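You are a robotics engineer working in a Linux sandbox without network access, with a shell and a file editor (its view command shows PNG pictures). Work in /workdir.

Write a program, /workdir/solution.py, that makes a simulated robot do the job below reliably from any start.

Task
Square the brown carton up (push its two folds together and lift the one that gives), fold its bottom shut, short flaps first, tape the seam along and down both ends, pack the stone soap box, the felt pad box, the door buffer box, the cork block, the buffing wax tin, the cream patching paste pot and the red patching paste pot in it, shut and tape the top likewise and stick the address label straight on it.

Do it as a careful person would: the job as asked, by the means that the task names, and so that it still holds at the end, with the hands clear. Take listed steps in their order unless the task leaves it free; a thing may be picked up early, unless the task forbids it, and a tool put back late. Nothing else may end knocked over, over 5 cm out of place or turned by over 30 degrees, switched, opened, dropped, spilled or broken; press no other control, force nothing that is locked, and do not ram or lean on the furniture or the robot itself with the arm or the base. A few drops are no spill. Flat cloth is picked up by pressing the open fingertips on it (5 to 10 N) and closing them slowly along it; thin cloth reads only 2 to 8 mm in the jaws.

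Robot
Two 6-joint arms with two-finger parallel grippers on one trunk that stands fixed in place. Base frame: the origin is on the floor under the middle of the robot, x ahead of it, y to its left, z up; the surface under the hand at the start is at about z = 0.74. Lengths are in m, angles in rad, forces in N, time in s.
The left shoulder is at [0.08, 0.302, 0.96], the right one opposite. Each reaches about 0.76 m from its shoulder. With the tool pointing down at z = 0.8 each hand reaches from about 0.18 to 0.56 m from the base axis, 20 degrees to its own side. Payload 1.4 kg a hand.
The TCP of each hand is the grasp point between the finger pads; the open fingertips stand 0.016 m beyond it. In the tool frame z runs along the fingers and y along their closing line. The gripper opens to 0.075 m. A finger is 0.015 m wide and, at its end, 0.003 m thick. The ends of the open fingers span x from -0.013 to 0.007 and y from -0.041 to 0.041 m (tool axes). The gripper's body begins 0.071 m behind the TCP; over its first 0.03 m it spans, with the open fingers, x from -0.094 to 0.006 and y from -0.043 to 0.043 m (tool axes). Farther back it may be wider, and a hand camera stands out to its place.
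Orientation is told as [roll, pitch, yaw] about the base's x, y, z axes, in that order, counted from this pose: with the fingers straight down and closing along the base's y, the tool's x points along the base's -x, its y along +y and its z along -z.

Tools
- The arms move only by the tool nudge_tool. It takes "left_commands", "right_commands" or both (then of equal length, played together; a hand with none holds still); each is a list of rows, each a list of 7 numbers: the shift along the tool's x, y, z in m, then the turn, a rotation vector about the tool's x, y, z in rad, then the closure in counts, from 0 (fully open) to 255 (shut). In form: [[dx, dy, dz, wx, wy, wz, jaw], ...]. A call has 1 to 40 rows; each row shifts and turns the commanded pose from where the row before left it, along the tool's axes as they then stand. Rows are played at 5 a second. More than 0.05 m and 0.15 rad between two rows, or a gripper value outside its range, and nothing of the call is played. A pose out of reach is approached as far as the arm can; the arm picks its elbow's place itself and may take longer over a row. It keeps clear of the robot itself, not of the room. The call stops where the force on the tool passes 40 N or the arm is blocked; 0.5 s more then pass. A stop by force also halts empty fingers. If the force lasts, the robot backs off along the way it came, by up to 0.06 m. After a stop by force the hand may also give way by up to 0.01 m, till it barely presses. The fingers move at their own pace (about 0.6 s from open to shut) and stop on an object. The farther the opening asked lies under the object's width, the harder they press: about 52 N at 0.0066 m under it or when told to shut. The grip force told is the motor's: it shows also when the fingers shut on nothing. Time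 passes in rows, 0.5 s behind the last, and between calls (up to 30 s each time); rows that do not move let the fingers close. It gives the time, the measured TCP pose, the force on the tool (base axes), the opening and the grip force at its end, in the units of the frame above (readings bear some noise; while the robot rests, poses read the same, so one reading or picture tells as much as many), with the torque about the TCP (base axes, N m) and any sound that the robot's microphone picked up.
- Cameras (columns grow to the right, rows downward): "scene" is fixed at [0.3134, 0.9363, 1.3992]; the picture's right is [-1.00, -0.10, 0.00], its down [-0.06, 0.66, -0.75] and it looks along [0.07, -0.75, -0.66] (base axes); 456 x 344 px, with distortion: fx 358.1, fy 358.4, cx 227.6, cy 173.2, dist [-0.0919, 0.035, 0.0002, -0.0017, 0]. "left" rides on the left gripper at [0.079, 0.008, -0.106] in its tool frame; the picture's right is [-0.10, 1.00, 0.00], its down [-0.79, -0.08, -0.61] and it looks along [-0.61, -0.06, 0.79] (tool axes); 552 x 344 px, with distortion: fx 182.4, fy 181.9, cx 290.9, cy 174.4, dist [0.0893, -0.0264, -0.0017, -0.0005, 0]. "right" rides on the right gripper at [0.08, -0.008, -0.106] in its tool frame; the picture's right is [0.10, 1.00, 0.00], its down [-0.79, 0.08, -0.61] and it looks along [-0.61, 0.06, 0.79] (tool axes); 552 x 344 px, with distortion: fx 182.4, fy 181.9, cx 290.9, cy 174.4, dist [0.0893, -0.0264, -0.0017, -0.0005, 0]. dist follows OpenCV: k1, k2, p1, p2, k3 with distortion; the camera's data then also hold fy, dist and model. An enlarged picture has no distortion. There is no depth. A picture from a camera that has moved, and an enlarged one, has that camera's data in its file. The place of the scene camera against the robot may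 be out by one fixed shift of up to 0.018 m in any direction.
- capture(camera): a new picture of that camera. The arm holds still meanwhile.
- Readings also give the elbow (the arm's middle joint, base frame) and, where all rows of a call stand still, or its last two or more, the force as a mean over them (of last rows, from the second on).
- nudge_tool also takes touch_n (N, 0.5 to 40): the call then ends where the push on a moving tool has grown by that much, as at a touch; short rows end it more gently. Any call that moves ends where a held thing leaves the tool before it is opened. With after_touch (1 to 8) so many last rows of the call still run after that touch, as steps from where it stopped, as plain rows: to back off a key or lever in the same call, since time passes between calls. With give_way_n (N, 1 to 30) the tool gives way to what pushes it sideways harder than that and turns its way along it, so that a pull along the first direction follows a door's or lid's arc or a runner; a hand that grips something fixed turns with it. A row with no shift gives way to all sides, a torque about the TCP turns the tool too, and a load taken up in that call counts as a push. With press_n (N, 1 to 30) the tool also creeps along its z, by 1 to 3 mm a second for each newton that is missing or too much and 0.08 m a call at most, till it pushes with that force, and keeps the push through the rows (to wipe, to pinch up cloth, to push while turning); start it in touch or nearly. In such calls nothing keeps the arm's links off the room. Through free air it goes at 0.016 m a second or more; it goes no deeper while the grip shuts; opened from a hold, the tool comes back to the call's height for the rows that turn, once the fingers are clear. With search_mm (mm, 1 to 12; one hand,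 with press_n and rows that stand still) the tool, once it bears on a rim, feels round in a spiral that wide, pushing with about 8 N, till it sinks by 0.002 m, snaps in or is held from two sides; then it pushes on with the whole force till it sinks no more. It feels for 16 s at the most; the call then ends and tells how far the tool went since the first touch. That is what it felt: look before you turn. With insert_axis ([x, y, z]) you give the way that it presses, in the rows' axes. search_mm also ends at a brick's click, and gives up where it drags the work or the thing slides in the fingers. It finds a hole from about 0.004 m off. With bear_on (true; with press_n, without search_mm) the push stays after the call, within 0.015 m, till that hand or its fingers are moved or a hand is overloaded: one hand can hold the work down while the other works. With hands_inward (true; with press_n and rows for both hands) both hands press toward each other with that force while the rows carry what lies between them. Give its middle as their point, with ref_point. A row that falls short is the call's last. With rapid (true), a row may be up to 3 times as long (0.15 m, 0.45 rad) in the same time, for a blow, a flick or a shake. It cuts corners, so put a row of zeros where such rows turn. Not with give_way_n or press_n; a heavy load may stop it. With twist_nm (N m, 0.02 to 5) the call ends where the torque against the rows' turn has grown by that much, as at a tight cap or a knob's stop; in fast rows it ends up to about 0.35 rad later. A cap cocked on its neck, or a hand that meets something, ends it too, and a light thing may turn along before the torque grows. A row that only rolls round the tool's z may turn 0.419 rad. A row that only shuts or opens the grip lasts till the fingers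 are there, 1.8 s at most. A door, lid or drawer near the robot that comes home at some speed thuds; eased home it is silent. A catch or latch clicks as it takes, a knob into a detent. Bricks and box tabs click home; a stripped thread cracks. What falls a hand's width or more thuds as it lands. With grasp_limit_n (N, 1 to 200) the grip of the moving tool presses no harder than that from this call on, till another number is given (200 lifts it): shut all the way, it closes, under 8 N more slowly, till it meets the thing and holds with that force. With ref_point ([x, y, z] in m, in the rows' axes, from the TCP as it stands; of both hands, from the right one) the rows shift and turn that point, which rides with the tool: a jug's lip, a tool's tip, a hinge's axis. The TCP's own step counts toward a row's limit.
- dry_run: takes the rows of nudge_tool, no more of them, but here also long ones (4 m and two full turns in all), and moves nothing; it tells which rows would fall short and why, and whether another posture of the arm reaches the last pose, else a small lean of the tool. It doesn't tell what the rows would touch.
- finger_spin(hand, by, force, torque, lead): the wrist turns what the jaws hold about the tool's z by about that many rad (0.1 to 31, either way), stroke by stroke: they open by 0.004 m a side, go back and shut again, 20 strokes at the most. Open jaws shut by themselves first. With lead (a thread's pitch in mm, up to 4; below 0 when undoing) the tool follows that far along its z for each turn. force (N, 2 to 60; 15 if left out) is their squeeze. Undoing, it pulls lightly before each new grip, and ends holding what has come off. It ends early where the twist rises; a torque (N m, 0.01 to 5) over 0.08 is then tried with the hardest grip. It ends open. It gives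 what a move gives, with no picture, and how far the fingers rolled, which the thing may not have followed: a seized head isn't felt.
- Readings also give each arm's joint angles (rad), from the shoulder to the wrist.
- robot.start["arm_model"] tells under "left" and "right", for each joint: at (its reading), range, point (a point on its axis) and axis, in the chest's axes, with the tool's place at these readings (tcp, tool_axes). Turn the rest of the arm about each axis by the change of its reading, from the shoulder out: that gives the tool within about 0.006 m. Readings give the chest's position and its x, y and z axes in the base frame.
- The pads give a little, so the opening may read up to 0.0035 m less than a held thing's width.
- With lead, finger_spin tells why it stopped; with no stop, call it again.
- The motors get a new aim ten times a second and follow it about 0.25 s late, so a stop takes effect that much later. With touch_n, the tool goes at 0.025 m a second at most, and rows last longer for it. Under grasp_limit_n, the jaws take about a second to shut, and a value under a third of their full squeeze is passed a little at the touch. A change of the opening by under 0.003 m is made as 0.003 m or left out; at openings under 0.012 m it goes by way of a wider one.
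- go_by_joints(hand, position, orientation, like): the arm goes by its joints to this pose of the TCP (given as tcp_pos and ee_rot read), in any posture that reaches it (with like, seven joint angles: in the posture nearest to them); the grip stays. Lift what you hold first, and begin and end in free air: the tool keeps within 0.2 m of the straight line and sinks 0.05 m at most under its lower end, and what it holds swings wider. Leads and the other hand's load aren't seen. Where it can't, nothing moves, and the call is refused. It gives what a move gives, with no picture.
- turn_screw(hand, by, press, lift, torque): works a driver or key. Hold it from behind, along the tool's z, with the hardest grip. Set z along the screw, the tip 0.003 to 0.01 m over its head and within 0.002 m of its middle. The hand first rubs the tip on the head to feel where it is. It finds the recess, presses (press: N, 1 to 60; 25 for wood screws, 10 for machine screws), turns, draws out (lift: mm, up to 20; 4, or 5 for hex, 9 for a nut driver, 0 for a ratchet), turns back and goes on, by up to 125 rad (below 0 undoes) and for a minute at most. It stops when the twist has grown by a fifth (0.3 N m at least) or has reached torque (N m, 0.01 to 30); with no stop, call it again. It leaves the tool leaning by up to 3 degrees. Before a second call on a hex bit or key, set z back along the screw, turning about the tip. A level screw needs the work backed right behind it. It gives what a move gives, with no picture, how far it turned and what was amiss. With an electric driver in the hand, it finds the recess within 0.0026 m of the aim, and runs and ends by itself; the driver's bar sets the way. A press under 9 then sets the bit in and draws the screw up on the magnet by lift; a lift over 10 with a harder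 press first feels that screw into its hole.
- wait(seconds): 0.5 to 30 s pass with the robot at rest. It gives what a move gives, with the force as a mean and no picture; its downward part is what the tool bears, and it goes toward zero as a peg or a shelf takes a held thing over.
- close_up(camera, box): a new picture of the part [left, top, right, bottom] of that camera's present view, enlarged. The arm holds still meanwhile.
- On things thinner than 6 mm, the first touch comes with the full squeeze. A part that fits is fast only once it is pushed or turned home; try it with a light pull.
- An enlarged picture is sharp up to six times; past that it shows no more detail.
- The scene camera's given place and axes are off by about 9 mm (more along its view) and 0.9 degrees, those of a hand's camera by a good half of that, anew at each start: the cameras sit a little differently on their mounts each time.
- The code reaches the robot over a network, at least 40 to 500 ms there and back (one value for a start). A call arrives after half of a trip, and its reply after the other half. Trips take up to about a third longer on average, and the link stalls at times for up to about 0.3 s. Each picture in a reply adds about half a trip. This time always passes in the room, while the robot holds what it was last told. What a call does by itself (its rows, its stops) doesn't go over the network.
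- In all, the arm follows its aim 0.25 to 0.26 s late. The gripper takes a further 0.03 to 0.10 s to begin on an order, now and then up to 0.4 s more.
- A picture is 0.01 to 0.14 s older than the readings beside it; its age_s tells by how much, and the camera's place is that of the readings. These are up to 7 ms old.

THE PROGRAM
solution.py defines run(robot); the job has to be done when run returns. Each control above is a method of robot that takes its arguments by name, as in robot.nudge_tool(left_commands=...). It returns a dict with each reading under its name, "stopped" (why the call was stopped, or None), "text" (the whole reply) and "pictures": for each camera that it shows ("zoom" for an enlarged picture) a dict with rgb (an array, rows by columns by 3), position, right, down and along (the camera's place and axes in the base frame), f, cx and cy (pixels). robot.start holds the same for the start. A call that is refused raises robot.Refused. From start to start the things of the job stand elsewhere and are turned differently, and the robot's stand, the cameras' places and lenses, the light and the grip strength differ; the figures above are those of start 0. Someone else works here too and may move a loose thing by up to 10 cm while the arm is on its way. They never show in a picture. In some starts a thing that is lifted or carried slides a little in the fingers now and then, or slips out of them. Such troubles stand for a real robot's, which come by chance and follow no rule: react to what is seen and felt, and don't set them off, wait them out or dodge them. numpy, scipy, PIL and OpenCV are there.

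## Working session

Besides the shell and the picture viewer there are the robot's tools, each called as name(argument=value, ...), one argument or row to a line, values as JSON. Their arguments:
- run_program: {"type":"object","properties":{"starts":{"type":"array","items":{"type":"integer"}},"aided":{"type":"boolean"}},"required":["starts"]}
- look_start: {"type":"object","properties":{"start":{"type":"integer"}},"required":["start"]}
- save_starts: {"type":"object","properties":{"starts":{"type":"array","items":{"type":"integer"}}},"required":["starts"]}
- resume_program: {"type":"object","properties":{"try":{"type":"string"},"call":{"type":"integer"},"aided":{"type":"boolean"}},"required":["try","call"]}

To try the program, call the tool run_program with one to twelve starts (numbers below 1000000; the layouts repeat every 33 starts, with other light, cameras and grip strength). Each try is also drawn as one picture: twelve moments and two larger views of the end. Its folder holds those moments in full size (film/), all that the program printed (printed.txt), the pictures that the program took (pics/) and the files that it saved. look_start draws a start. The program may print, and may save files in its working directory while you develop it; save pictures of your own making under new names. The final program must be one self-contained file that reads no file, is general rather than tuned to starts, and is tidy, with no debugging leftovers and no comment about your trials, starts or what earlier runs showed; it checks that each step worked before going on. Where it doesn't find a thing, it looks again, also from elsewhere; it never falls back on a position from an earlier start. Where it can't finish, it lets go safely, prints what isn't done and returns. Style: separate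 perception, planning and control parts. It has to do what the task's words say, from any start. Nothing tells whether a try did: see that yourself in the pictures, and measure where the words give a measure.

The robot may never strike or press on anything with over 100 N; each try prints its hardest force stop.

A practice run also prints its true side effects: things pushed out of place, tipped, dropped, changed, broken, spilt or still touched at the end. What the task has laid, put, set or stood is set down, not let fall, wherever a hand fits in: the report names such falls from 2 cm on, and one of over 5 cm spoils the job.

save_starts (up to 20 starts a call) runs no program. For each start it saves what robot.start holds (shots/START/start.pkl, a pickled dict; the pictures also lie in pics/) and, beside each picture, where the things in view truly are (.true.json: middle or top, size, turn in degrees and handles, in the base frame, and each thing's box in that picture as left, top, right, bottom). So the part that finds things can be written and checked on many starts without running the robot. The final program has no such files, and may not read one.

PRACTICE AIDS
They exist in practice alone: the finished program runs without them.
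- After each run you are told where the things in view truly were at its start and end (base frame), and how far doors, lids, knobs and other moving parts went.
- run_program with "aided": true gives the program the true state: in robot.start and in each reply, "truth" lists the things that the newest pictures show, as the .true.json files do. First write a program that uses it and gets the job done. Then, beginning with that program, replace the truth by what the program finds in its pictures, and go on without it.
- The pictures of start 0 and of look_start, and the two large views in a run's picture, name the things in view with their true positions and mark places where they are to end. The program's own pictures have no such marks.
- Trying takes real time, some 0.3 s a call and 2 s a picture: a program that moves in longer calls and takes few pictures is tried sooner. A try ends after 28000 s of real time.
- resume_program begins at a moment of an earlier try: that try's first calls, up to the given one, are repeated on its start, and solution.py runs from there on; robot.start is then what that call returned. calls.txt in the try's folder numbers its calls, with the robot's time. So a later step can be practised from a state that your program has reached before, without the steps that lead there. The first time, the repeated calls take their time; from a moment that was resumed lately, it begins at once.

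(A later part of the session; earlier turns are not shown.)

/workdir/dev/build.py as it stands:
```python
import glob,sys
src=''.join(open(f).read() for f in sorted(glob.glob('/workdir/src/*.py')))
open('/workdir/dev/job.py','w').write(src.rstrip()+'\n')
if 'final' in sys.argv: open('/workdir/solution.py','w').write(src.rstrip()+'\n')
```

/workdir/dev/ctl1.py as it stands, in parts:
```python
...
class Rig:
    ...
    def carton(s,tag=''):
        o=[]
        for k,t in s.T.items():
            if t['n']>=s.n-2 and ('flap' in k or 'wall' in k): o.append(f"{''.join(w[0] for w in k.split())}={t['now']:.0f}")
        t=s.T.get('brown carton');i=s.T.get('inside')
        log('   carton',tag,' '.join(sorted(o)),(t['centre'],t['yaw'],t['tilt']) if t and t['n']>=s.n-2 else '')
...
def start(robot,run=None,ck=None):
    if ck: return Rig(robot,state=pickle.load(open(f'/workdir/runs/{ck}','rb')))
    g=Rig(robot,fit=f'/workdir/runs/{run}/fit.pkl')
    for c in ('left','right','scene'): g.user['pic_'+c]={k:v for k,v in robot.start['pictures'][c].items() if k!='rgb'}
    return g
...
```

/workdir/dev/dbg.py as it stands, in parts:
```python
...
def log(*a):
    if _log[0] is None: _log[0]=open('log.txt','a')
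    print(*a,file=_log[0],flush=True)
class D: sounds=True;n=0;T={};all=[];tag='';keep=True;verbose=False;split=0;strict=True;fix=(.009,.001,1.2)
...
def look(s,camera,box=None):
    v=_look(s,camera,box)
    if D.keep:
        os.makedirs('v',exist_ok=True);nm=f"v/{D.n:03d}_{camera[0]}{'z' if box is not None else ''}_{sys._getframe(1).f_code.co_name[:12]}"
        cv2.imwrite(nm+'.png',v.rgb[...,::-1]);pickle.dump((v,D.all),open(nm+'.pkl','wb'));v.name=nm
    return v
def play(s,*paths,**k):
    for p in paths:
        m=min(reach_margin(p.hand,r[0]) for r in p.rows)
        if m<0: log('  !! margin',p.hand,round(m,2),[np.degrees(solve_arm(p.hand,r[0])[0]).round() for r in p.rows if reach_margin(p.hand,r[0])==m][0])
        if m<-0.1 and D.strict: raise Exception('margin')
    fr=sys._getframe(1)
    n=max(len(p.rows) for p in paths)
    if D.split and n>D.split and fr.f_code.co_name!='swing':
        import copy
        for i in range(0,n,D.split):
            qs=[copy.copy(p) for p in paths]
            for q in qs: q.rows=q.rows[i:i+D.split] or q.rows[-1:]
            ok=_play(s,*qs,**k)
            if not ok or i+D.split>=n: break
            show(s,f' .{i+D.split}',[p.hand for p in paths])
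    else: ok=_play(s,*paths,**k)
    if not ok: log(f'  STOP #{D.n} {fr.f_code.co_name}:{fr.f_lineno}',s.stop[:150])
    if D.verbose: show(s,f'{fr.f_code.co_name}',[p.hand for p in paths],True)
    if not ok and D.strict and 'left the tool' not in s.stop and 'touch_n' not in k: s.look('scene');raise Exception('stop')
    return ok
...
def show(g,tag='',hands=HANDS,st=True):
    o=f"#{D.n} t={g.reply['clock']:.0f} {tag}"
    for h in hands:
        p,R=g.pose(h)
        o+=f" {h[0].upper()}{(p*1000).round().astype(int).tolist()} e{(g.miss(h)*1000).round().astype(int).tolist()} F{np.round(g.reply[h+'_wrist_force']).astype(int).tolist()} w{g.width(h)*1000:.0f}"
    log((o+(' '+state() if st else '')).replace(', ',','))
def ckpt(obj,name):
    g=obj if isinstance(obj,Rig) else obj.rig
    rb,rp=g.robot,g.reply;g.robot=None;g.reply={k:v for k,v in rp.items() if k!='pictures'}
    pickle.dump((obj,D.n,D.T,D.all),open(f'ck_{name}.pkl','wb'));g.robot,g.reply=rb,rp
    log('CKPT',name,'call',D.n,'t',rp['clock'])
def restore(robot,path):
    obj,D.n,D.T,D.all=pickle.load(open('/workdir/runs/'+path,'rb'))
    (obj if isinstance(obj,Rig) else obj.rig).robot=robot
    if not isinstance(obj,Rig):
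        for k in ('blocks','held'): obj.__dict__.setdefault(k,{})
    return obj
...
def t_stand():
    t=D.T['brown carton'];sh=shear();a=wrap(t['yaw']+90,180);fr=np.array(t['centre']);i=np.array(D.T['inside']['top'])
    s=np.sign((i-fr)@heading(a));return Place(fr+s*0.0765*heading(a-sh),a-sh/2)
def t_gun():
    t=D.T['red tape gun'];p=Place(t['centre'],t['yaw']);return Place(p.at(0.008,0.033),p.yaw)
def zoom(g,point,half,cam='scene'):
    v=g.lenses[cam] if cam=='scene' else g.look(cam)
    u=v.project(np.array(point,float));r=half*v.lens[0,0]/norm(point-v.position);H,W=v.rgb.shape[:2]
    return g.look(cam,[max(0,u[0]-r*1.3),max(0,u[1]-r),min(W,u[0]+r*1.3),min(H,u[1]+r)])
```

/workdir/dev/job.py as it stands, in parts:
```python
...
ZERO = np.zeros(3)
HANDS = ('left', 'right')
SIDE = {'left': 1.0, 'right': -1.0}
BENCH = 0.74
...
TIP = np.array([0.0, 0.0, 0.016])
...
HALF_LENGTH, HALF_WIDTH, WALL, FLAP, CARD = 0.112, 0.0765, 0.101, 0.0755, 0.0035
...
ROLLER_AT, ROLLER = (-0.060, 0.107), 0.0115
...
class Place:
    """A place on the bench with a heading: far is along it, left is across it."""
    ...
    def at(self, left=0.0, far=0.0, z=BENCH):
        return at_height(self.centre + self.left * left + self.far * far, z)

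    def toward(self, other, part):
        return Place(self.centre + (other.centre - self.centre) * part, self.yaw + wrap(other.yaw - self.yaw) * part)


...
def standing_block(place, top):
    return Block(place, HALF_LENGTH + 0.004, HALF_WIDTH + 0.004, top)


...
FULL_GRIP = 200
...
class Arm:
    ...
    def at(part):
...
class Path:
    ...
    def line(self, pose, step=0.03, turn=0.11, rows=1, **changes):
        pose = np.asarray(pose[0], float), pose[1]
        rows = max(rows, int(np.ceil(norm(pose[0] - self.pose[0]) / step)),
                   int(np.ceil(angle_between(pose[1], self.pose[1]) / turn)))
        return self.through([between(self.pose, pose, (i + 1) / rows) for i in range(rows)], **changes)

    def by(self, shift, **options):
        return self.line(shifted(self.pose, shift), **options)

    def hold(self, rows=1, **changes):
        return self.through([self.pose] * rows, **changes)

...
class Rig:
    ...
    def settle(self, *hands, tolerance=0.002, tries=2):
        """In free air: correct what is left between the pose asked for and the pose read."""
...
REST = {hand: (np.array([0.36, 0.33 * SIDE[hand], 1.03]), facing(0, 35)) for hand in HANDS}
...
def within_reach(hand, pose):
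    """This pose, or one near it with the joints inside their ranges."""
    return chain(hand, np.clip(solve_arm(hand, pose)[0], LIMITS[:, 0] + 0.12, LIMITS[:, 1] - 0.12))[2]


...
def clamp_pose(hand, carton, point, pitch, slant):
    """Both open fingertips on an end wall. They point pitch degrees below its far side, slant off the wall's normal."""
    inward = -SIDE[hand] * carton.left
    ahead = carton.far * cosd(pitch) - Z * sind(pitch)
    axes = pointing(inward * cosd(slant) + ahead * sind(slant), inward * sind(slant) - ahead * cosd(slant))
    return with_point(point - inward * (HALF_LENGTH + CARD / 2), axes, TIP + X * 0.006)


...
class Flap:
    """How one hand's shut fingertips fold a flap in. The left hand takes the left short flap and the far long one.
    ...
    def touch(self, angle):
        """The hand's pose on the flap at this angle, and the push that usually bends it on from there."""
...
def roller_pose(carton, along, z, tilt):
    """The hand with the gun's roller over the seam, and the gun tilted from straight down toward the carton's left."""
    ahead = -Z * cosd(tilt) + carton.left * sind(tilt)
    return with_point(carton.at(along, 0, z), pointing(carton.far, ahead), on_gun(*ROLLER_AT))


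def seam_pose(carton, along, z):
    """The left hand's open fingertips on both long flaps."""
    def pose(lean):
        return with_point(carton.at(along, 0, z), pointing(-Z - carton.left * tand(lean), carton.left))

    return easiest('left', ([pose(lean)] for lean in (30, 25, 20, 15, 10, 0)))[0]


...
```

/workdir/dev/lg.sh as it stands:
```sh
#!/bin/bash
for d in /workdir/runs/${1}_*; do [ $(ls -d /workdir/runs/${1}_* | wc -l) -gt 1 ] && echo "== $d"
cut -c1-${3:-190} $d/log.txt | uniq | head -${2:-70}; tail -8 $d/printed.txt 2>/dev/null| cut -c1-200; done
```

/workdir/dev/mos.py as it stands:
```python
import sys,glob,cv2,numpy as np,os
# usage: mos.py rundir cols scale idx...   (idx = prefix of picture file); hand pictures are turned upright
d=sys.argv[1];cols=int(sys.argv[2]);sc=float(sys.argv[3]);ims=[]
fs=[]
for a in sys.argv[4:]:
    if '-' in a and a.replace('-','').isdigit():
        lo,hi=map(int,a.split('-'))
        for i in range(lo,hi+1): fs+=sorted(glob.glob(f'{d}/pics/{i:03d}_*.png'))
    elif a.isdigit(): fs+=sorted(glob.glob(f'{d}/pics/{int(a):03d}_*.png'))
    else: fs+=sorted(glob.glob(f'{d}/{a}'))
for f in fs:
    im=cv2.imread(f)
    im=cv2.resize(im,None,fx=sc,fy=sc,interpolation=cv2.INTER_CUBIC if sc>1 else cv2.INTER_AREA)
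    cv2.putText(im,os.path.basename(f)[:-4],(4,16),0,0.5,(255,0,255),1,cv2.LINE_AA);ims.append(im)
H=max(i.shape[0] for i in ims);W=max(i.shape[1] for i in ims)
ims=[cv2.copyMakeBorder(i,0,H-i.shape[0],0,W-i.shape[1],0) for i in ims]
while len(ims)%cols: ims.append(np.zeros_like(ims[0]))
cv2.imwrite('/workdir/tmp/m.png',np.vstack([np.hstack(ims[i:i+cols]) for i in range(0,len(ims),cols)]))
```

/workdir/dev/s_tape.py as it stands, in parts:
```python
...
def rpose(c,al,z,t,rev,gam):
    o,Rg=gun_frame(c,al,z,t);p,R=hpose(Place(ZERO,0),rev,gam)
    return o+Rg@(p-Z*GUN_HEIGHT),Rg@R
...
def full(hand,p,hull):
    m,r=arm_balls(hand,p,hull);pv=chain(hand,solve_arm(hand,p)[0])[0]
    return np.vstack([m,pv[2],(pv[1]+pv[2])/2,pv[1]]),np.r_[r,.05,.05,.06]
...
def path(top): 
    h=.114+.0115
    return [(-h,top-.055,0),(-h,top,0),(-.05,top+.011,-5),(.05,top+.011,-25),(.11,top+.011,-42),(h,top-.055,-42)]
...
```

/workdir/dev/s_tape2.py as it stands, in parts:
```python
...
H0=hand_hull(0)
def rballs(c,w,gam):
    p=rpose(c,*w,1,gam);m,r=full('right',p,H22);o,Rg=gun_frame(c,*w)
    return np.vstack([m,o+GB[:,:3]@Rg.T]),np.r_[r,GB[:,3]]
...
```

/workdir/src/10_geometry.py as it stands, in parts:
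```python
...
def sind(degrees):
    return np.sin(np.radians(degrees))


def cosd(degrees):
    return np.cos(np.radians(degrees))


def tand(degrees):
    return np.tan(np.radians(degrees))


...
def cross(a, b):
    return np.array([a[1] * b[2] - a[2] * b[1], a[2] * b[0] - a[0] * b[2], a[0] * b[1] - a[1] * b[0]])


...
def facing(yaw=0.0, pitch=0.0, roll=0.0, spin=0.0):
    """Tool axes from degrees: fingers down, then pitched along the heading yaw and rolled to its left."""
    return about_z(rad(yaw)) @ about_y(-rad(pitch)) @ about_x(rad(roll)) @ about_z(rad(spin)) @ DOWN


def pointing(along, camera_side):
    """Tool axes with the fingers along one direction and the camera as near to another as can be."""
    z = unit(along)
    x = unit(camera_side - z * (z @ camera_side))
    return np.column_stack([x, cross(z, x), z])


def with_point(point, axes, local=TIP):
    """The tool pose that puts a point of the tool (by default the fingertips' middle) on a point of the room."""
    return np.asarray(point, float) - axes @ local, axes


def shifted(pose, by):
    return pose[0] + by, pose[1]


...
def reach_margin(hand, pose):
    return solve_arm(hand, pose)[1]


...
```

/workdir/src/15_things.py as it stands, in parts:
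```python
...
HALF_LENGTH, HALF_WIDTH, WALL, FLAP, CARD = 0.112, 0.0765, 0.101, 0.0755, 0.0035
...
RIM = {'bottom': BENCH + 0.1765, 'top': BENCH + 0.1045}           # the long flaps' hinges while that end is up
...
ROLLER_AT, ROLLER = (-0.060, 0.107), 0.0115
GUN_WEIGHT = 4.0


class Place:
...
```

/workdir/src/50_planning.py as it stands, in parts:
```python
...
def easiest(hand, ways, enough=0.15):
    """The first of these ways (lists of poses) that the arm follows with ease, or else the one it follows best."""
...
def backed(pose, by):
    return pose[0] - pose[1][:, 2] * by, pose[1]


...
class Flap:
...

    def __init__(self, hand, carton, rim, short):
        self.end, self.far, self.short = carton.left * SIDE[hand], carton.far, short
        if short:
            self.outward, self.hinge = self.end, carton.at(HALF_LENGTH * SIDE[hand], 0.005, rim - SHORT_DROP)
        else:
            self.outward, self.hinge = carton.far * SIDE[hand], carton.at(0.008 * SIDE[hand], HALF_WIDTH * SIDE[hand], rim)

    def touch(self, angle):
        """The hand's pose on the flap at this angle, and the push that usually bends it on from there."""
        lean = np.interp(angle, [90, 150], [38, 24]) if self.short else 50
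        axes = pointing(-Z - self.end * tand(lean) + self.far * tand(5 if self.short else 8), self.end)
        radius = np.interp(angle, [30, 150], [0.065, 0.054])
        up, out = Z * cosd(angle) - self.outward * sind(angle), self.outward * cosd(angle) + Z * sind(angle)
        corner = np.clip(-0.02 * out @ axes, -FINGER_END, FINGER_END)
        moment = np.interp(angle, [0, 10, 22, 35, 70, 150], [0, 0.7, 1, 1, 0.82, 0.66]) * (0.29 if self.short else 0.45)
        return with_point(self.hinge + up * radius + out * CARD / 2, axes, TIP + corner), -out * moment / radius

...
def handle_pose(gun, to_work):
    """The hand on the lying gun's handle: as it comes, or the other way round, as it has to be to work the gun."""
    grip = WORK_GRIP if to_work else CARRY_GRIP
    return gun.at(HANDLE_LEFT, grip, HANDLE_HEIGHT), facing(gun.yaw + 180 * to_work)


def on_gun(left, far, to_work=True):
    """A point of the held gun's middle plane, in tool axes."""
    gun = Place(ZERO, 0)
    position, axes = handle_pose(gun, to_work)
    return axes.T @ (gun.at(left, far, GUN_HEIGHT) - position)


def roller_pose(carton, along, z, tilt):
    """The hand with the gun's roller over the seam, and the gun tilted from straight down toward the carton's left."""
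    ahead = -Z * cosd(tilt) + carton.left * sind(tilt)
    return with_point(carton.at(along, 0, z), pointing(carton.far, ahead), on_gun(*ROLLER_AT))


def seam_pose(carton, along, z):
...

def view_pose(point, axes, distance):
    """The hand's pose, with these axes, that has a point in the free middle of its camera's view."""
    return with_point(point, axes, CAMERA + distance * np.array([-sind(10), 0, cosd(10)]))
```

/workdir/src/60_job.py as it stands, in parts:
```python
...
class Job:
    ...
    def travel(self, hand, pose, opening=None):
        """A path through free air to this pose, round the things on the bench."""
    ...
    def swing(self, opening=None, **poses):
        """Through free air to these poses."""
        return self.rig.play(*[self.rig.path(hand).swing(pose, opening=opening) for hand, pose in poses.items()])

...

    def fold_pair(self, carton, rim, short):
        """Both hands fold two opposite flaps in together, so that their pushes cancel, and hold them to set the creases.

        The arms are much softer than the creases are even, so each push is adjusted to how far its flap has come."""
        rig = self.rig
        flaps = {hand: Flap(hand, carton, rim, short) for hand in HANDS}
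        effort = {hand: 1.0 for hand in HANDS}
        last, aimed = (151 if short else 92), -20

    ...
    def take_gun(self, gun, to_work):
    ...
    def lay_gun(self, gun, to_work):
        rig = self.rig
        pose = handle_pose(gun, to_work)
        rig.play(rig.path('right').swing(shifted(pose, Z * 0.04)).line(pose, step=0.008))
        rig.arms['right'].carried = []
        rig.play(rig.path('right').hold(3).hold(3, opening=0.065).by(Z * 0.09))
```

```bash
cd /workdir/dev; cat > s_tape3.py <<'EOF'
from s_tape2 import *
nl=['hand%d'%i for i in range(22)]+['wc','wj','fore1','fore2','elbow','upper','sh']
nr=nl+['roll','h1','h2','h3','h4','rol','rol','frame']
for cx,cy,a in((.44,-.05,22),(.44,0,22),(.44,-.08,15),(.44,0,30)):
  c=Place([cx,cy],a)
  for top in (.918,.846):
    B,R=rballs(c,(h,top-.055,-36),10);B2,R2=rballs(c,(.12,top+.011,-36),10);B=np.vstack([B,B2]);R=np.r_[R,R2]
    for yaw,pitch,spin in((-75,80,90),(-60,70,90),(-90,65,180),(-75,60,135)):
        p=with_point(c.at(.095,.058,top+.003),facing(yaw,pitch,0,spin));m,r=full('left',p,H0)
        d=cdist(m,B)-r[:,None]-R;i,k=np.unravel_index(d.argmin(),d.shape)
        print(cx,cy,a,top,yaw,pitch,spin,'margin %.2f clear %.3f'%(reach_margin('left',p),d.min()),nl[i],m[i].round(2),nr[k%len(nr)],B[k].round(2),'zmin %.2f'%(m[:,2]-r).min())
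print('fold reach')
for a in (10,15,22,30):
  for cx in (.40,.42,.44,.46):
    row=[]
    for cy in (-.13,-.09,-.05,0):
        c=Place([cx,cy],a);o=[]
        for short in (1,0):
            o+=[min(reach_margin(hd,Flap(hd,c,rim,short).touch(an)[0]) for rim in RIM.values() for an in (-20,20,60,90,150)[:5 if short else 4]) for hd in HANDS]
        row.append(' '.join('%4d'%(100*v) for v in o))
    print(a,cx,'|',' |'.join(row))
EOF
python3 s_tape3.py
```

```text
0.44 -0.05 22 0.918 -75 80 90 margin 0.40 clear 0.014 hand7 [0.45 0.12 0.94] roll [0.39 0.08 0.98] zmin 0.89
0.44 -0.05 22 0.918 -60 70 90 margin 0.75 clear -0.007 hand11 [0.43 0.13 0.98] roll [0.39 0.08 0.98] zmin 0.90
0.44 -0.05 22 0.918 -90 65 180 margin 0.16 clear 0.010 fore1 [0.37 0.26 1.08] h4 [0.34 0.2  1.11] zmin 0.87
0.44 -0.05 22 0.918 -75 60 135 margin 0.53 clear -0.020 hand0 [0.37 0.13 1.04] roll [0.39 0.07 1.05] zmin 0.89
0.44 -0.05 22 0.846 -75 80 90 margin 0.40 clear 0.013 fore2 [0.31 0.26 1.06] h4 [0.34 0.2  1.04] zmin 0.82
0.44 -0.05 22 0.846 -60 70 90 margin 0.70 clear -0.007 hand11 [0.43 0.13 0.91] roll [0.39 0.08 0.91] zmin 0.84
0.44 -0.05 22 0.846 -90 65 180 margin 0.16 clear 0.009 fore1 [0.38 0.25 1.02] h4 [0.34 0.2  1.04] zmin 0.80
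0.44 -0.05 22 0.846 -75 60 135 margin 0.53 clear -0.020 hand0 [0.37 0.13 0.97] roll [0.39 0.07 0.98] zmin 0.81
0.44 0 22 0.918 -75 80 90 margin 0.29 clear -0.005 fore2 [0.28 0.3  1.12] hand21 [0.27 0.25 1.1 ] zmin 0.89
0.44 0 22 0.918 -60 70 90 margin 0.63 clear -0.016 fore1 [0.29 0.29 1.08] hand18 [0.29 0.25 1.09] zmin 0.90
0.44 0 22 0.918 -90 65 180 margin 0.40 clear -0.006 fore2 [0.31 0.3  1.12] h4 [0.34 0.25 1.11] zmin 0.87
0.44 0 22 0.918 -75 60 135 margin 0.56 clear -0.020 hand0 [0.37 0.18 1.04] roll [0.39 0.12 1.05] zmin 0.89
0.44 0 22 0.846 -75 80 90 margin 0.29 clear 0.001 fore2 [0.31 0.3  1.07] h4 [0.34 0.25 1.04] zmin 0.82
0.44 0 22 0.846 -60 70 90 margin 0.63 clear -0.013 fore1 [0.31 0.29 1.03] hand18 [0.29 0.25 1.02] zmin 0.84
0.44 0 22 0.846 -90 65 180 margin 0.40 clear -0.003 fore2 [0.34 0.3  1.08] h4 [0.34 0.24 1.1 ] zmin 0.80
0.44 0 22 0.846 -75 60 135 margin 0.56 clear -0.020 hand0 [0.37 0.18 0.97] roll [0.39 0.12 0.98] zmin 0.81
0.44 -0.08 15 0.918 -75 80 90 margin 0.47 clear 0.007 fore2 [0.29 0.25 1.11] hand21 [0.31 0.19 1.1 ] zmin 0.89
0.44 -0.08 15 0.918 -60 70 90 margin 0.81 clear -0.015 hand11 [0.44 0.1  0.98] roll [0.4  0.06 0.98] zmin 0.90
0.44 -0.08 15 0.918 -90 65 180 margin 0.01 clear 0.003 fore1 [0.37 0.23 1.07] h4 [0.37 0.18 1.11] zmin 0.87
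0.44 -0.08 15 0.918 -75 60 135 margin 0.44 clear -0.027 hand0 [0.39 0.1  1.04] roll [0.41 0.05 1.05] zmin 0.89
0.44 -0.08 15 0.846 -75 80 90 margin 0.47 clear 0.007 fore2 [0.32 0.24 1.05] hand21 [0.31 0.19 1.02] zmin 0.82
0.44 -0.08 15 0.846 -60 70 90 margin 0.71 clear -0.016 fore1 [0.32 0.23 1.02] hand21 [0.31 0.19 1.02] zmin 0.84
0.44 -0.08 15 0.846 -90 65 180 margin 0.01 clear -0.005 fore1 [0.38 0.23 1.01] h4 [0.37 0.18 1.04] zmin 0.80
0.44 -0.08 15 0.846 -75 60 135 margin 0.44 clear -0.027 hand0 [0.39 0.1  0.97] roll [0.41 0.05 0.98] zmin 0.81
0.44 0 30 0.918 -75 80 90 margin 0.29 clear 0.015 fore2 [0.27 0.3  1.12] h4 [0.31 0.23 1.11] zmin 0.89
0.44 0 30 0.918 -60 70 90 margin 0.63 clear 0.003 hand7 [0.42 0.16 0.95] roll [0.37 0.12 0.98] zmin 0.90
0.44 0 30 0.918 -90 65 180 margin 0.40 clear 0.005 fore2 [0.3  0.3  1.13] h4 [0.31 0.23 1.11] zmin 0.87
0.44 0 30 0.918 -75 60 135 margin 0.56 clear -0.018 hand0 [0.36 0.18 1.04] hand4 [0.35 0.18 1.04] zmin 0.89
0.44 0 30 0.846 -75 80 90 margin 0.29 clear 0.011 fore2 [0.3  0.3  1.07] h4 [0.31 0.23 1.04] zmin 0.82
0.44 0 30 0.846 -60 70 90 margin 0.63 clear -0.005 fore1 [0.3  0.29 1.03] h4 [0.31 0.23 1.04] zmin 0.84
0.44 0 30 0.846 -90 65 180 margin 0.40 clear 0.012 fore2 [0.33 0.3  1.08] h4 [0.31 0.22 1.1 ] zmin 0.80
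0.44 0 30 0.846 -75 60 135 margin 0.56 clear -0.018 hand0 [0.36 0.18 0.97] hand4 [0.35 0.18 0.97] zmin 0.81
fold reach
10 0.4 |   81    0   38   37 |  80   10   56   55 |  75   19   72   69 |  67   30   86   77
10 0.42 |   72   -2   23   37 |  77    6   41   52 |  73   15   55   66 |  65   25   69   76
10 0.44 |   58   -7    8   35 |  74    2   25   49 |  71   10   39   62 |  63   20   52   75
10 0.46 |   44  -14   -7   32 |  66   -4    8   46 |  68    4   22   58 |  61   13   35   70
15 0.4 |   84   -8   52   21 |  86    0   70   41 |  82    8   86   56 |  74   18   94   70
15 0.42 |   77  -14   37   20 |  84   -4   55   38 |  80    3   70   52 |  73   12   84   66
15 0.44 |   64  -21   21   19 |  81  -11   39   35 |  78   -3   53   48 |  72    5   67   61
15 0.46 |   50  -33    6   17 |  73  -21   23   31 |  76  -12   37   43 |  70   -4   50   56
22 0.4 |   86  -24   69   -3 |  91  -15   88   18 |  84   -7  101   36 |  77    0   88   51
22 0.42 |   83  -33   54   -3 |  89  -24   73   16 |  88  -16   89   31 |  82   -8   96   46
22 0.44 |   70  -56   40   -4 |  85  -39   58   14 |  87  -30   73   27 |  81  -24   87   40
22 0.46 |   56  -54   24   -4 |  80  -49   42    9 |  85  -43   56   21 |  80  -35   71   34
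30 0.4 |   87  -49   87  -27 |  86  -40  107   -8 |  77  -33   97   10 |  69  -29   84   27
30 0.42 |   84  -62   73  -27 |  91  -57   92   -9 |  83  -51  105    7 |  75  -43   91   21
30 0.44 |   73  -60   58  -27 |  88  -55   77  -11 |  90  -50   93    2 |  82  -42   99   14
30 0.46 |   60  -58   43  -27 |  84  -54   62  -14 |  89  -48   77   -4 |  88  -46   92    7
```

```bash
cd /workdir/dev; cat > s_tape4.py <<'EOF'
from s_tape2 import *
def touch(f,angle,lean,skew):
    axes=pointing(-Z-f.end*tand(lean)+f.far*tand(skew),f.end)
    up=Z*cosd(angle)-f.outward*sind(angle)
    return with_point(f.hinge+up*.062,axes)
for a in (30,35,40):
  for cx,cy in ((.42,-.05),(.46,-.05),(.44,-.03),(.42,0),(.46,0),(.49,-.03)):
    c=Place([cx,cy],a);o=[]
    for hd,opts in (('left',((50,8),(50,0),(50,-10))),('right',((50,8),(45,25),(40,35),(45,45)))):
        for lean,skew in opts:
            o.append(min(reach_margin(hd,touch(Flap(hd,c,rim,False),an,lean,skew)) for rim in RIM.values() for an in (-20,20,60,90)))
    # clamp start
    cl=[max(reach_margin(hd,clamp_pose(hd,c,c.at(0,0,.87),p,s)) for s in (15,25,35) for p in (-20,0,20,45,70,110,160)) for hd in HANDS]
    print(a,cx,cy,np.round(np.array(o)*100).astype(int),'clamp',np.round(cl,2),'gun',[round(min(reach_margin('right',rpose(c,*w,1,g)) for top in(.918,.846) for w in path(top)),2) for g in (0,10)])
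EOF
python3 s_tape4.py
```

```text
30 0.42 -0.05 [102  95  77   9  19  32  31] clamp [-0.14  0.34] gun [0.42, 0.59]
30 0.46 -0.05 [77 63 44 -3 14 26 25] clamp [-0.15  0.16] gun [0.46, 0.68]
30 0.44 -0.03 [100  85  66   8  25  37  36] clamp [-0.14  0.36] gun [0.44, 0.63]
30 0.42 0 [88 93 89 22 41 50 49] clamp [-0.11  0.38] gun [0.43, 0.57]
30 0.46 0 [93 77 55  8 34 44 43] clamp [-0.08  0.25] gun [0.48, 0.65]
30 0.49 -0.03 [ 59  44  23 -16  19  30  29] clamp [-0.11  0.17] gun [0.51, 0.73]
35 0.42 -0.05 [100 103  93  -6   1  14  12] clamp [-0.21  0.18] gun [0.37, 0.66]
35 0.46 -0.05 [ 88  76  60 -20  -4   9   7] clamp [-0.07 -0.15] gun [0.4, 0.74]
35 0.44 -0.03 [102  99  82  -8   7  20  19] clamp [-0.1   0.17] gun [0.43, 0.7]
35 0.42 0 [86 90 96  6 24 35 34] clamp [-0.19  0.31] gun [0.45, 0.64]
35 0.46 0 [102  91  71 -12  17  28  28] clamp [-0.15  0.16] gun [0.5, 0.72]
35 0.49 -0.03 [ 71  58  39 -42   1  13  13] clamp [-0.13 -0.25] gun [0.46, 0.79]
40 0.42 -0.05 [100 101 105 -21 -17  -5  -9] clamp [-0.15 -0.33] gun [0.32, 0.69]
40 0.46 -0.05 [ 98  89  75 -39 -21  -9 -13] clamp [-0.16 -0.48] gun [0.34, 0.68]
40 0.44 -0.03 [100 103  97 -23 -10   2   0] clamp [-0.24 -0.26] gun [0.37, 0.72]
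40 0.42 0 [ 85  87  93 -10   6  18  17] clamp [-0.3   0.17] gun [0.42, 0.71]
40 0.46 0 [100 103  87 -44  -1  12  11] clamp [-0.13 -0.23] gun [0.44, 0.78]
40 0.49 -0.03 [ 82  71  55 -59 -16  -4  -6] clamp [-0.04 -0.69] gun [0.4, 0.72]
```

```bash
cd /workdir; python3 - <<'EOF'
s=open('src/50_planning.py').read()
s=s.replace("""        lean = np.interp(angle, [90, 150], [38, 24]) if self.short else 50
        axes = pointing(-Z - self.end * tand(lean) + self.far * tand(5 if self.short else 8), self.end)
""","""        lean, skew = (np.interp(angle, [90, 150], [38, 24]), 5) if self.short else self.LONG_LEANS[self.hand]
        axes = pointing(-Z - self.end * tand(lean) + self.far * tand(skew), self.end)
""")
s=s.replace("""    def __init__(self, hand, carton, rim, short):
        self.end, self.far, self.short = carton.left * SIDE[hand], carton.far, short
""","""    LONG_LEANS = {'left': (50, -5), 'right': (40, 35)}

    def __init__(self, hand, carton, rim, short):
        self.hand, self.end, self.far, self.short = hand, carton.left * SIDE[hand], carton.far, short
""")
s=s.replace("facing(gun.yaw + 180 * to_work)","facing(gun.yaw, 10 * to_work, 0, 180 * to_work)")
s=s.replace("""    ahead = -Z * cosd(tilt) + carton.left * sind(tilt)
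    return with_point(carton.at(along, 0, z), pointing(carton.far, ahead), on_gun(*ROLLER_AT))
""","""    ahead = -Z * cosd(tilt) + carton.left * sind(tilt)
    gun = np.column_stack([ahead, cross(ahead, carton.far), -carton.far])
    return with_point(carton.at(along, 0, z), gun @ handle_pose(Place(ZERO, 0), True)[1], on_gun(*ROLLER_AT))
""")
s=s.replace("def view_pose(",'''def steady_pose(carton, z):
    """The left hand's shut fingertips on the shut carton's far left corner, with the arm low and out of the gun's way."""
    return easiest('left', ([with_point(carton.at(0.095, 0.055, z + 0.003), facing(yaw, 75, 0, 90))]
                            for yaw in (-90, -82, -75, -65)))[0]


def flap_pinch(carton, rim):
    """The left hand from above on the standing near flap."""
    return carton.at(0, -HALF_WIDTH, rim + FLAP - 0.02), facing(carton.yaw - 90, 10)


def view_pose(''')
open('src/50_planning.py','w').write(s)
s=open('src/60_job.py').read()
s=s.replace("    def fold_pair(",'''    def slide_by_flap(self, start, end, rim):
        """Move the standing carton by its near long flap."""
        rig = self.rig
        pose = flap_pinch(start, rim)
        rig.play(self.travel('left', backed(pose, 0.06), 0.06))
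        rig.settle('left')
        rig.play(rig.path('left').line(pose, step=0.02).hold(4, opening=0), grasp_limit_n=40)
        path = rig.path('left')
        for part in np.linspace(0, 1, 5)[1:]:
            path.line(flap_pinch(start.toward(end, part), rim), step=0.015, turn=0.06)
        rig.play(path)
        rig.settle('left')
        rig.play(rig.path('left').hold(3, opening=0.03).line(backed(path.pose, 0.06), step=0.02), grasp_limit_n=FULL_GRIP)
        self.blocks['carton'] = standing_block(end, rim + FLAP)

    def fold_pair(''')
open('src/60_job.py','w').write(s)
EOF
python3 dev/build.py
cat runs/058_start9/solution.py runs/059_start9/solution.py; cat runs/058_start9/log.txt | tail -22 | cut -c1-200
```

```text
import sys; sys.path.insert(0,'/workdir/dev')
from dbg import *
def run(robot):
    j=restore(robot,'052_start9/ck_short.pkl');g=rig=j.rig
    D.verbose=True
    c=t_stand();log(c.centre,c.yaw)
    D.split=0
    j.fold_pair(c,RIM['bottom'],False);zoom(g,c.at(0,0,.93),.2)
    D.split=0
    if D.T['back bottom flap']['now']<45: return
    c=t_stand();j.blocks['carton']=standing_block(c,0.965)
    g.play(*[j.travel(h,REST[h]) for h in HANDS]);g.look('right');ckpt(j,'long')
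    gun=t_gun()
    j.take_gun(gun,False)
    spot=Place(gun.at(0,-0.05),70)
    j.lay_gun(spot,False);g.look('scene')
    gun=t_gun();ckpt(j,'turned')
    j.take_gun(gun,True)
    g.play(g.path('right').line(within_reach('right',shifted(g.arms['right'].goal,[-0.08,0,0.1]))).swing(roller_pose(c,-0.2,0.95,5)))
    g.look('scene');g.look('right');log(D.T['red tape gun']);zoom(g,c.at(-0.2,0,1.0),.15);ckpt(j,'gun')
import sys; sys.path.insert(0,'/workdir/dev')
from dbg import *
def run(robot):
    j=restore(robot,'058_start9/ck_gun.pkl');g=rig=j.rig
    D.verbose=True
    c=t_stand();log(c.centre,c.yaw)
    top=RIM['bottom']+CARD/2;half=HALF_LENGTH+CARD/2
    g.arms['right'].carried=[(Z*GUN_WEIGHT,on_gun(-0.01,0))];g.arms['right'].push_point=on_gun(*ROLLER_AT)
    def rol():
        p,R=g.pose('right');q=p+R@on_gun(*ROLLER_AT)-c.centre
        log('     roller along %.0f far %.0f z %.0f'%(q@c.left*1e3,q@c.far*1e3,(q[2]+BENCH-top)*1e3),'M',g.reply['right_moment'],D.T['red tape gun']['centre'],D.T['red tape gun']['tilt'],[t['name'] for t in D.all if 'tape' in t['name']],g.reply['text'][-150:].replace('\n',' ') if 'sound' in g.reply['text'] or 'heard' in g.reply['text'] else '')
    g.play(j.travel('left',seam_pose(c,0.07,top+0.07),0.05),g.path('right').line(roller_pose(c,-half-0.04,top-0.055,5)));rol()
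    g.settle(*HANDS);rol()
    g.play(g.path('left').line(seam_pose(c,0.07,top+0.04)).line(seam_pose(c,0.07,top),rows=8,push=-Z*14))
    zoom(g,c.at(-0.1,0,.93),.15);ckpt(j,'press')
    R=ROLLER
    def go(*ws):
        p=g.path('right')
        for al,z,t,(pl,pz) in ws: p.line(roller_pose(c,al,top+z,t),step=0.008,turn=0.06,push=c.left*pl+Z*pz)
        g.play(p);rol()
    go((-half-R,-0.055,5,(0,0)),(-half-R,-0.055,5,(3,0)),(-half-R,-0.055,5,(6,0)));zoom(g,c.at(-0.12,0,.9),.1)
    go((-half-R,-0.01,0,(6,0)));zoom(g,c.at(-0.12,0,.9),.1)
    go((-half-R,0,0,(6,-1)),(-half-R*.7,R*.7,-5,(5,-4)),(-half,R,-10,(2,-7)),(-half+0.04,R,-20,(2,-9)));zoom(g,c.at(-0.1,0,.92),.1)
    ckpt(j,'corner')
    go((-0.02,R,-20,(2,-10)));zoom(g,c.at(-0.05,0,.92),.12);g.look('left')
    g.play(g.path('left').hold(3,push=ZERO).line(backed(g.arms['left'].goal,0.06)).swing(REST['left']))
    go((half-0.02,R,-30,(2,-10)));zoom(g,c.at(0,0,.92),.15);g.look('left');ckpt(j,'end')
#86 t=173 settle L[512,54,984] e[0,-1,1] F[-1,1,2] w0 R[323,-43,984] e[0,0,0] F[5,2,2] w0 W=88.9 lbf=92 rbf=92 |[341,-13,866] y-76 t90
#87 t=176 fold_pair L[466,40,983] e[-4,3,-8] F[9,2,1] w0 R[361,-29,988] e[-3,-4,-5] F[-12,-3,-1] w0 W=87.4 bbf=24 fbf=17 lbf=92 rbf=91 |[339,-13,866] y-74 t90
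#88 t=177 fold_pair L[462,39,982] e[5,7,-5] F[11,2,4] w0 R[375,-25,982] e[-1,-3,-5] F[-11,-3,1] w0 W=87.4 bbf=27 fbf=33 lbf=92 rbf=91 |[339,-13,866] y-74 t90
#89 t=178 fold_pair L[449,35,972] e[2,6,-6] F[11,2,5] w0 R[385,-23,974] e[0,-3,-5] F[-10,-1,2] w0 W=87.4 bbf=46 fbf=46 lbf=92 rbf=91 |[339,-13,866] y-74 t90
#90 t=180 fold_pair L[427,29,942] e[-6,4,-9] F[3,-1,5] w0 R[401,-15,946] e[0,0,-4] F[-1,2,7] w0 W=87.4 bbf=84 fbf=77 lbf=92 rbf=91 |[339,-13,866] y-74 t90
#91 t=182 fold_pair L[435,25,934] e[4,-1,2] F[1,0,8] w0 R[406,-15,935] e[-1,0,3] F[-1,0,9] w0 W=87.4 bbf=90 fbf=88 lbf=92 rbf=91 |[339,-13,866] y-74 t90
#93 t=190 fold_pair L[447,29,1037] e[1,-1,-1] F[-2,0,-3] w0 R[387,-17,1037] e[0,2,0] F[-5,-2,-2] w0 W=87.4 bbf=52 fbf=51 lbf=92 rbf=91 |[339,-13,866] y-74 t90
#95 t=194 run L[362,330,1030] e[2,0,0] F[3,-1,3] w0 R[360,-329,1032] e[1,1,2] F[4,1,2] w0 W=87.4 bbf=52 fbf=51 lbf=92 rbf=91 |[339,-13,866] y-74 t90
CKPT long call 96 t 193.6
#97 t=196 take_gun R[459,-384,811] e[2,1,1] F[0,0,2] w65 W=87.4 lbf=92 rbf=91 |[339,-13,866] y-74 t90
#98 t=197 settle R[457,-385,809] e[1,0,-1] F[-1,0,1] w65 W=87.4 lbf=92 rbf=91 |[339,-13,866] y-74 t90
#99 t=200 take_gun R[459,-386,766] e[2,0,1] F[0,0,3] w22 W=87.4 bbf=52 lbf=92 |[339,-13,866] y-74 t90
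#100 t=202 take_gun R[464,-387,805] e[8,-1,0] F[0,1,-8] w22 W=87.4 lbf=92 rbf=91 |[339,-13,866] y-74 t90
#101 t=206 lay_gun R[502,-456,777] e[8,-1,12] F[0,1,-2] w22 W=87.4 bbf=52 fbf=51 lbf=92 |[339,-13,866] y-74 t90
#102 t=208 lay_gun R[494,-458,854] e[0,-2,-1] F[-1,2,-3] w65 W=87.4 bbf=52 fbf=51 lbf=92 |[339,-13,866] y-74 t90
CKPT turned call 103 t 208.5
#104 t=215 take_gun R[507,-445,811] e[2,1,1] F[0,0,2] w65 W=87.4 bbf=52 fbf=51 lbf=92 |[339,-13,866] y-74 t90
#105 t=218 take_gun R[505,-446,766] e[0,0,1] F[-1,0,4] w22 W=87.4 bbf=52 fbf=51 lbf=92 |[339,-13,866] y-74 t90
#106 t=220 take_gun R[508,-444,805] e[2,2,0] F[0,0,-7] w22 W=87.4 bbf=52 fbf=51 lbf=92 |[339,-13,866] y-74 t90
#107 t=225 run R[482,-234,1166] e[1,1,29] F[3,0,1] w22 W=87.4 bbf=52 fbf=51 lbf=92 rbf=91 |[339,-13,866] y-74 t90
{'name': 'red tape gun', 'centre': [0.4913, -0.246, 1.123], 'size': [0.307, 0.125, 0.058], 'yaw': 48.2, 'tilt': 96, 'foot_top_z': [0.963, 1.282], 'handles': [[0.465, -0.249, 1.216]], 'n': 109}
CKPT gun call 110 t 225.1
```

```bash
cd /workdir; cat >> src/60_job.py <<'EOF'
    def run_tape(self, carton, top):
        """With the gun in hand: up the right wall, along the seam and down the left wall.

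        The tape only sticks where the roller bears on it, so the left hand holds the flaps down and the carton still."""
        rig = self.rig
        end = HALF_LENGTH + CARD / 2 + ROLLER
        rig.arms['right'].push_point = on_gun(*ROLLER_AT)

        def roll(*stations):
            """Through stations (along, height over the top, tilt, push along, push down). Returns where the roller is."""
            path = rig.path('right')
            for along, height, tilt, push, down in stations:
                path.line(roller_pose(carton, along, top + height, tilt), step=0.008, turn=0.06,
                          push=carton.left * push - Z * down)
            rig.play(path)
            position, axes = rig.pose('right')
            roller = position + axes @ on_gun(*ROLLER_AT)
            return (roller - carton.centre) @ carton.left, roller[2] - top

        rig.play(self.travel('left', seam_pose(carton, 0.07, top + 0.07), 0.05),
                 self.travel('right', roller_pose(carton, -end - 0.03, top - TAIL, 0)))
        rig.settle(*HANDS)
        rig.play(rig.path('left').line(seam_pose(carton, 0.07, top + 0.04)).line(seam_pose(carton, 0.07, top), rows=8, push=-Z * 14))
        wall, _ = roll((-end, -TAIL, 0, 0, 0), (-end, -TAIL, 0, 3, 0), (-end, -TAIL, 0, 6, 0))
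        wall, _ = roll((wall, -0.012, 0, 6, 0))
        for rise in np.arange(-0.004, 0.04, 0.004):
            along, level = roll((wall, rise, 0, 4.5, 0))
            if along > wall + 0.004:
                break
        _, level = roll((wall + 0.016, level + 0.002, 0, 3, 2), (wall + 0.024, level + 0.002, 0, 2, 7), (wall + 0.05, level, 0, 1, 9),
                        (-0.03, level, 0, 1, 10))
        steady = steady_pose(carton, top)
        rig.play(rig.path('left').hold(3, push=ZERO).line(backed(rig.arms['left'].goal, 0.04), opening=0)
                 .swing(shifted(steady, Z * 0.04)).line(steady, rows=4).hold(4, push=-Z * 15))
        wall += 2 * end
        _, level = roll((0.03, level, -15, 0.5, 9), (wall - 0.035, level, -36, 0.5, 8))
        roll((wall - 0.016, level, -36, 0, 6.5))
        roll((wall - 0.016, level, -36, 0, 2), (wall - 0.016, level, -36, 0, 0), (wall, level - 0.002, -36, 0, 0),
             (wall + 0.002, level - 0.02, -36, 0, 1))
        wall, _ = roll((wall, level - 0.02, -36, -3, 1), (wall, level - 0.02, -36, -6, 1))
        roll((wall, level - ROLLER - TAIL, -36, -6, 1))
        roll((wall, level - ROLLER - TAIL, -36, -2, 0), (wall + 0.01, level - ROLLER - TAIL, -36, 0, 0))
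        rig.play(rig.path('right').line(roller_pose(carton, wall + 0.01, top + 0.05, -15), step=0.015)
                 .line(roller_pose(carton, 0, top + 0.08, 0)))
        rig.play(rig.path('left').hold(3, push=ZERO).by(Z * 0.03).line(backed(shifted(steady, Z * 0.03), 0.06)))
        rig.arms['right'].push_point = TIP

EOF
python3 - <<'EOF'
s=open('/workdir/src/60_job.py').read()
s=s.replace("by(Z * 0.09))\n    def","by(Z * 0.09))\n\n    def").replace("by(Z * 0.09))    def","by(Z * 0.09))\n\n    def")
open('/workdir/src/60_job.py','w').write(s)
s=open('/workdir/src/15_things.py').read()
s=s.replace("GUN_WEIGHT = 4.0\n","GUN_WEIGHT = 4.0\nTAIL = 0.055                                                      # how far the tape runs down each end\n")
open('/workdir/src/15_things.py','w').write(s)
EOF
python3 dev/build.py
cat > solution.py <<'EOF'
import sys; sys.path.insert(0,'/workdir/dev')
from dbg import *
def run(robot):
    j=restore(robot,'052_start9/ck_short.pkl');g=rig=j.rig
    D.verbose=True
    c=t_stand();log(c.centre,c.yaw);j.blocks['carton']=standing_block(c,0.995)
    g.play(*[j.travel(h,REST[h]) for h in HANDS])
    j.slide_by_flap(c,Place([.44,-.02],30),RIM['bottom']);g.look('scene')
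    c=t_stand();log(c.centre,c.yaw);ckpt(j,'slid')
    j.fold_pair(c,RIM['bottom'],False);zoom(g,c.at(0,0,.93),.2)
    if D.T['back bottom flap']['now']<45: return
    c=t_stand();j.blocks['carton']=standing_block(c,0.965)
    g.play(*[j.travel(h,REST[h]) for h in HANDS]);g.look('right');ckpt(j,'long')
    gun=t_gun()
    j.take_gun(gun,False)
    spot=Place(gun.at(0,-0.05),70)
    j.lay_gun(spot,False);g.look('scene')
    gun=t_gun();ckpt(j,'turned')
    j.take_gun(gun,True)
    g.play(g.path('right').line(within_reach('right',shifted(g.arms['right'].goal,[-0.08,0,0.1]))).swing(roller_pose(c,-0.2,0.95,5)))
    g.look('scene');ckpt(j,'gun')
    j.run_tape(c,RIM['bottom']+CARD/2);zoom(g,c.at(0,0,.93),.2);g.look('left');ckpt(j,'taped')
EOF
python3 - <<'EOF'
s=open('/workdir/dev/dbg.py').read()
s=s.replace("""    if D.verbose: show(s,f'{fr.f_code.co_name}',[p.hand for p in paths],True)""","""    tag=fr.f_code.co_name
    if tag=='roll':
        L=fr.f_locals;p,R=s.pose('right');q=p+R@on_gun(*ROLLER_AT)-L['carton'].centre
        tag='roll %.0f %.0f %.0f'%(q@L['carton'].left*1e3,q@L['carton'].far*1e3,(q[2]+BENCH-L['top'])*1e3)
    if D.verbose: show(s,tag,[p.hand for p in paths],True)""")
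open('/workdir/dev/dbg.py','w').write(s)
EOF
```

```text
(no output)
```

resume_program(
  try="runs/052_start9",
  call=83,
  aided=true,
)

```text
start 9: the program crashed; ended at 172 s after 1 calls; force stops 0; side effects: none; picture: runs/065_start9/film.png
truly, at the start (base frame, m): brown carton middle [0.498, -0.03, 0.742], turned -98.0 degrees; stone soap box middle [0.429, 0.272, 0.754], turned -140.0 degrees; brown carton inside top [0.454, -0.024, 0.818], turned -98.0 degrees; felt pad box middle [0.559, 0.254, 0.756], turned 136.0 degrees; door buffer box middle [0.51, 0.42, 0.752], turned 135.0 degrees; cork block middle [0.682, 0.232, 0.753], turned 36.0 degrees; buffing wax tin middle [0.374, 0.162, 0.755], turned 38.0 degrees; patching paste pot middle [0.417, 0.404, 0.76], turned 57.0 degrees; patching paste pot middle [0.702, 0.341, 0.76], turned -101.0 degrees; address label middle [0.611, -0.557, 0.815], turned -79.0 degrees; brown carton front bottom flap middle [0.41, -0.018, 0.742], turned to 0.0 degrees (shut 90.0, open 0.0); brown carton back bottom flap middle [0.389, -0.166, 0.751], turned to 0.0 degrees (shut 90.0, open 0.0); brown carton left bottom flap middle [0.419, 0.016, 0.748], turned to 0.0 degrees (shut 90.0, open 0.0); brown carton back wall middle [0.477, -0.179, 0.751], turned to 178.0 degrees (shut 90.0, open 0.0); brown carton left wall middle [0.503, 0.005, 0.748], turned to 2.0 degrees (shut 90.0, open 0.0); brown carton right wall middle [0.472, -0.214, 0.744], turned to 2.0 degrees (shut 90.0, open 0.0)
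truly, at the end (base frame, m): brown carton middle [0.335, -0.021, 0.866], turned -76.0 degrees; brown carton inside top [0.409, -0.002, 0.911], turned -76.0 degrees; door buffer box middle [0.51, 0.42, 0.752], turned 135.0 degrees; cork block middle [0.682, 0.232, 0.753], turned 36.0 degrees; patching paste pot middle [0.417, 0.404, 0.76], turned 57.0 degrees; patching paste pot middle [0.702, 0.341, 0.76], turned -101.0 degrees; address label middle [0.611, -0.557, 0.815], turned -79.0 degrees; brown carton left wall middle [0.383, 0.105, 0.866], turned to 88.9 degrees (shut 90.0, open 0.0); brown carton left bottom flap middle [0.392, 0.068, 0.912], turned to 91.8 degrees (shut 90.0, open 0.0); brown carton right wall middle [0.437, -0.112, 0.866], turned to 88.9 degrees (shut 90.0, open 0.0); brown carton right bottom flap middle [0.428, -0.075, 0.912], turned to 91.6 degrees (shut 90.0, open 0.0); red tape gun middle [0.504, -0.37, 0.769], turned 6.0 degrees; brown carton front bottom flap middle [0.335, -0.021, 0.955], turned to 0.1 degrees (shut 90.0, open 0.0); brown carton left top flap middle [0.383, 0.105, 0.782], turned to -0.0 degrees (shut 90.0, open 0.0); brown carton back bottom flap middle [0.484, 0.013, 0.955], turned to 0.5 degrees (shut 90.0, open 0.0); brown carton right top flap middle [0.436, -0.112, 0.782], turned to -0.0 degrees (shut 90.0, open 0.0)
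truly, parts that move: brown carton front bottom flap turns from 90 (shut) to 0 (open) degrees: 0 at the start, 0 to 0.1 on the way, 0.1 at the end; brown carton back bottom flap turns from 90 (shut) to 0 (open) degrees: 0 at the start, 0 to 0.5 on the way, 0.5 at the end; brown carton left bottom flap turns from 90 (shut) to 0 (open) degrees: 0 at the start, 0 to 91.8 on the way, 91.8 at the end; brown carton back wall turns from 90 (shut) to 0 (open) degrees: 178 at the start, 91.1 to 178 on the way, 91.1 at the end; brown carton left wall turns from 90 (shut) to 0 (open) degrees: 2 at the start, 2 to 88.9 on the way, 88.9 at the end; brown carton right wall turns from 90 (shut) to 0 (open) degrees: 2 at the start, 2 to 88.9 on the way, 88.9 at the end; brown carton right bottom flap turns from 90 (shut) to 0 (open) degrees: 91.6 at the start, 91.6 to 91.6 on the way, 91.6 at the end; brown carton right top flap turns from 90 (shut) to 0 (open) degrees: -0 at the start, -0 to -0 on the way, -0 at the end
Traceback (most recent call last):
  File "solution.py", line 8, in run
    j.slide_by_flap(c,Place([.44,-.02],30),RIM['bottom']);g.look('scene')
    ~~~~~~~~~~~~~~~^^^^^^^^^^^^^^^^^^^^^^^^^^^^^^^^^^^^^^
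  File "/workdir/dev/job.py", line 1085, in slide_by_flap
    rig.play(self.travel('left', backed(pose, 0.06), 0.06))
    ~~~~~~~~^^^^^^^^^^^^^^^^^^^^^^^^^^^^^^^^^^^^^^^^^^^^^^^
  File "/workdir/dev/dbg.py", line 33, in play
    if m<-0.1 and D.strict: raise Exception('margin')
                            ^^^^^^^^^^^^^^^^^^^^^^^^^
Exception: margin
```

```bash
cd /workdir; dev/lg.sh 065 100 170 | sed 's/lbf=9. //;s/rbf=9. //'; python3 dev/mos.py runs/065_start9 3 0.9 'v/*.png'
```

```text
[0.4186 0.0056 0.74  ] 14.650000000000006
#84 t=172 run L[361,329,1035] e[1,-1,6] F[4,0,2] w0 R[361,-329,1031] e[1,1,1] F[3,2,4] w0 W=88.9 |[344,-13,866] y-75 t90
  !! margin left -0.11 [ 48.  40.  36.  94.  85. -27.]
    ~~~~~~~~~~~~~~~^^^^^^^^^^^^^^^^^^^^^^^^^^^^^^^^^^^^^^
  File "/workdir/dev/job.py", line 1085, in slide_by_flap
    rig.play(self.travel('left', backed(pose, 0.06), 0.06))
    ~~~~~~~~^^^^^^^^^^^^^^^^^^^^^^^^^^^^^^^^^^^^^^^^^^^^^^^
  File "/workdir/dev/dbg.py", line 33, in play
    if m<-0.1 and D.strict: raise Exception('margin')
                            ^^^^^^^^^^^^^^^^^^^^^^^^^
Exception: marginTraceback (most recent call last):
  File "/workdir/dev/mos.py", line 15, in <module>
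    H=max(i.shape[0] for i in ims);W=max(i.shape[1] for i in ims)
ValueError: max() iterable argument is empty
```

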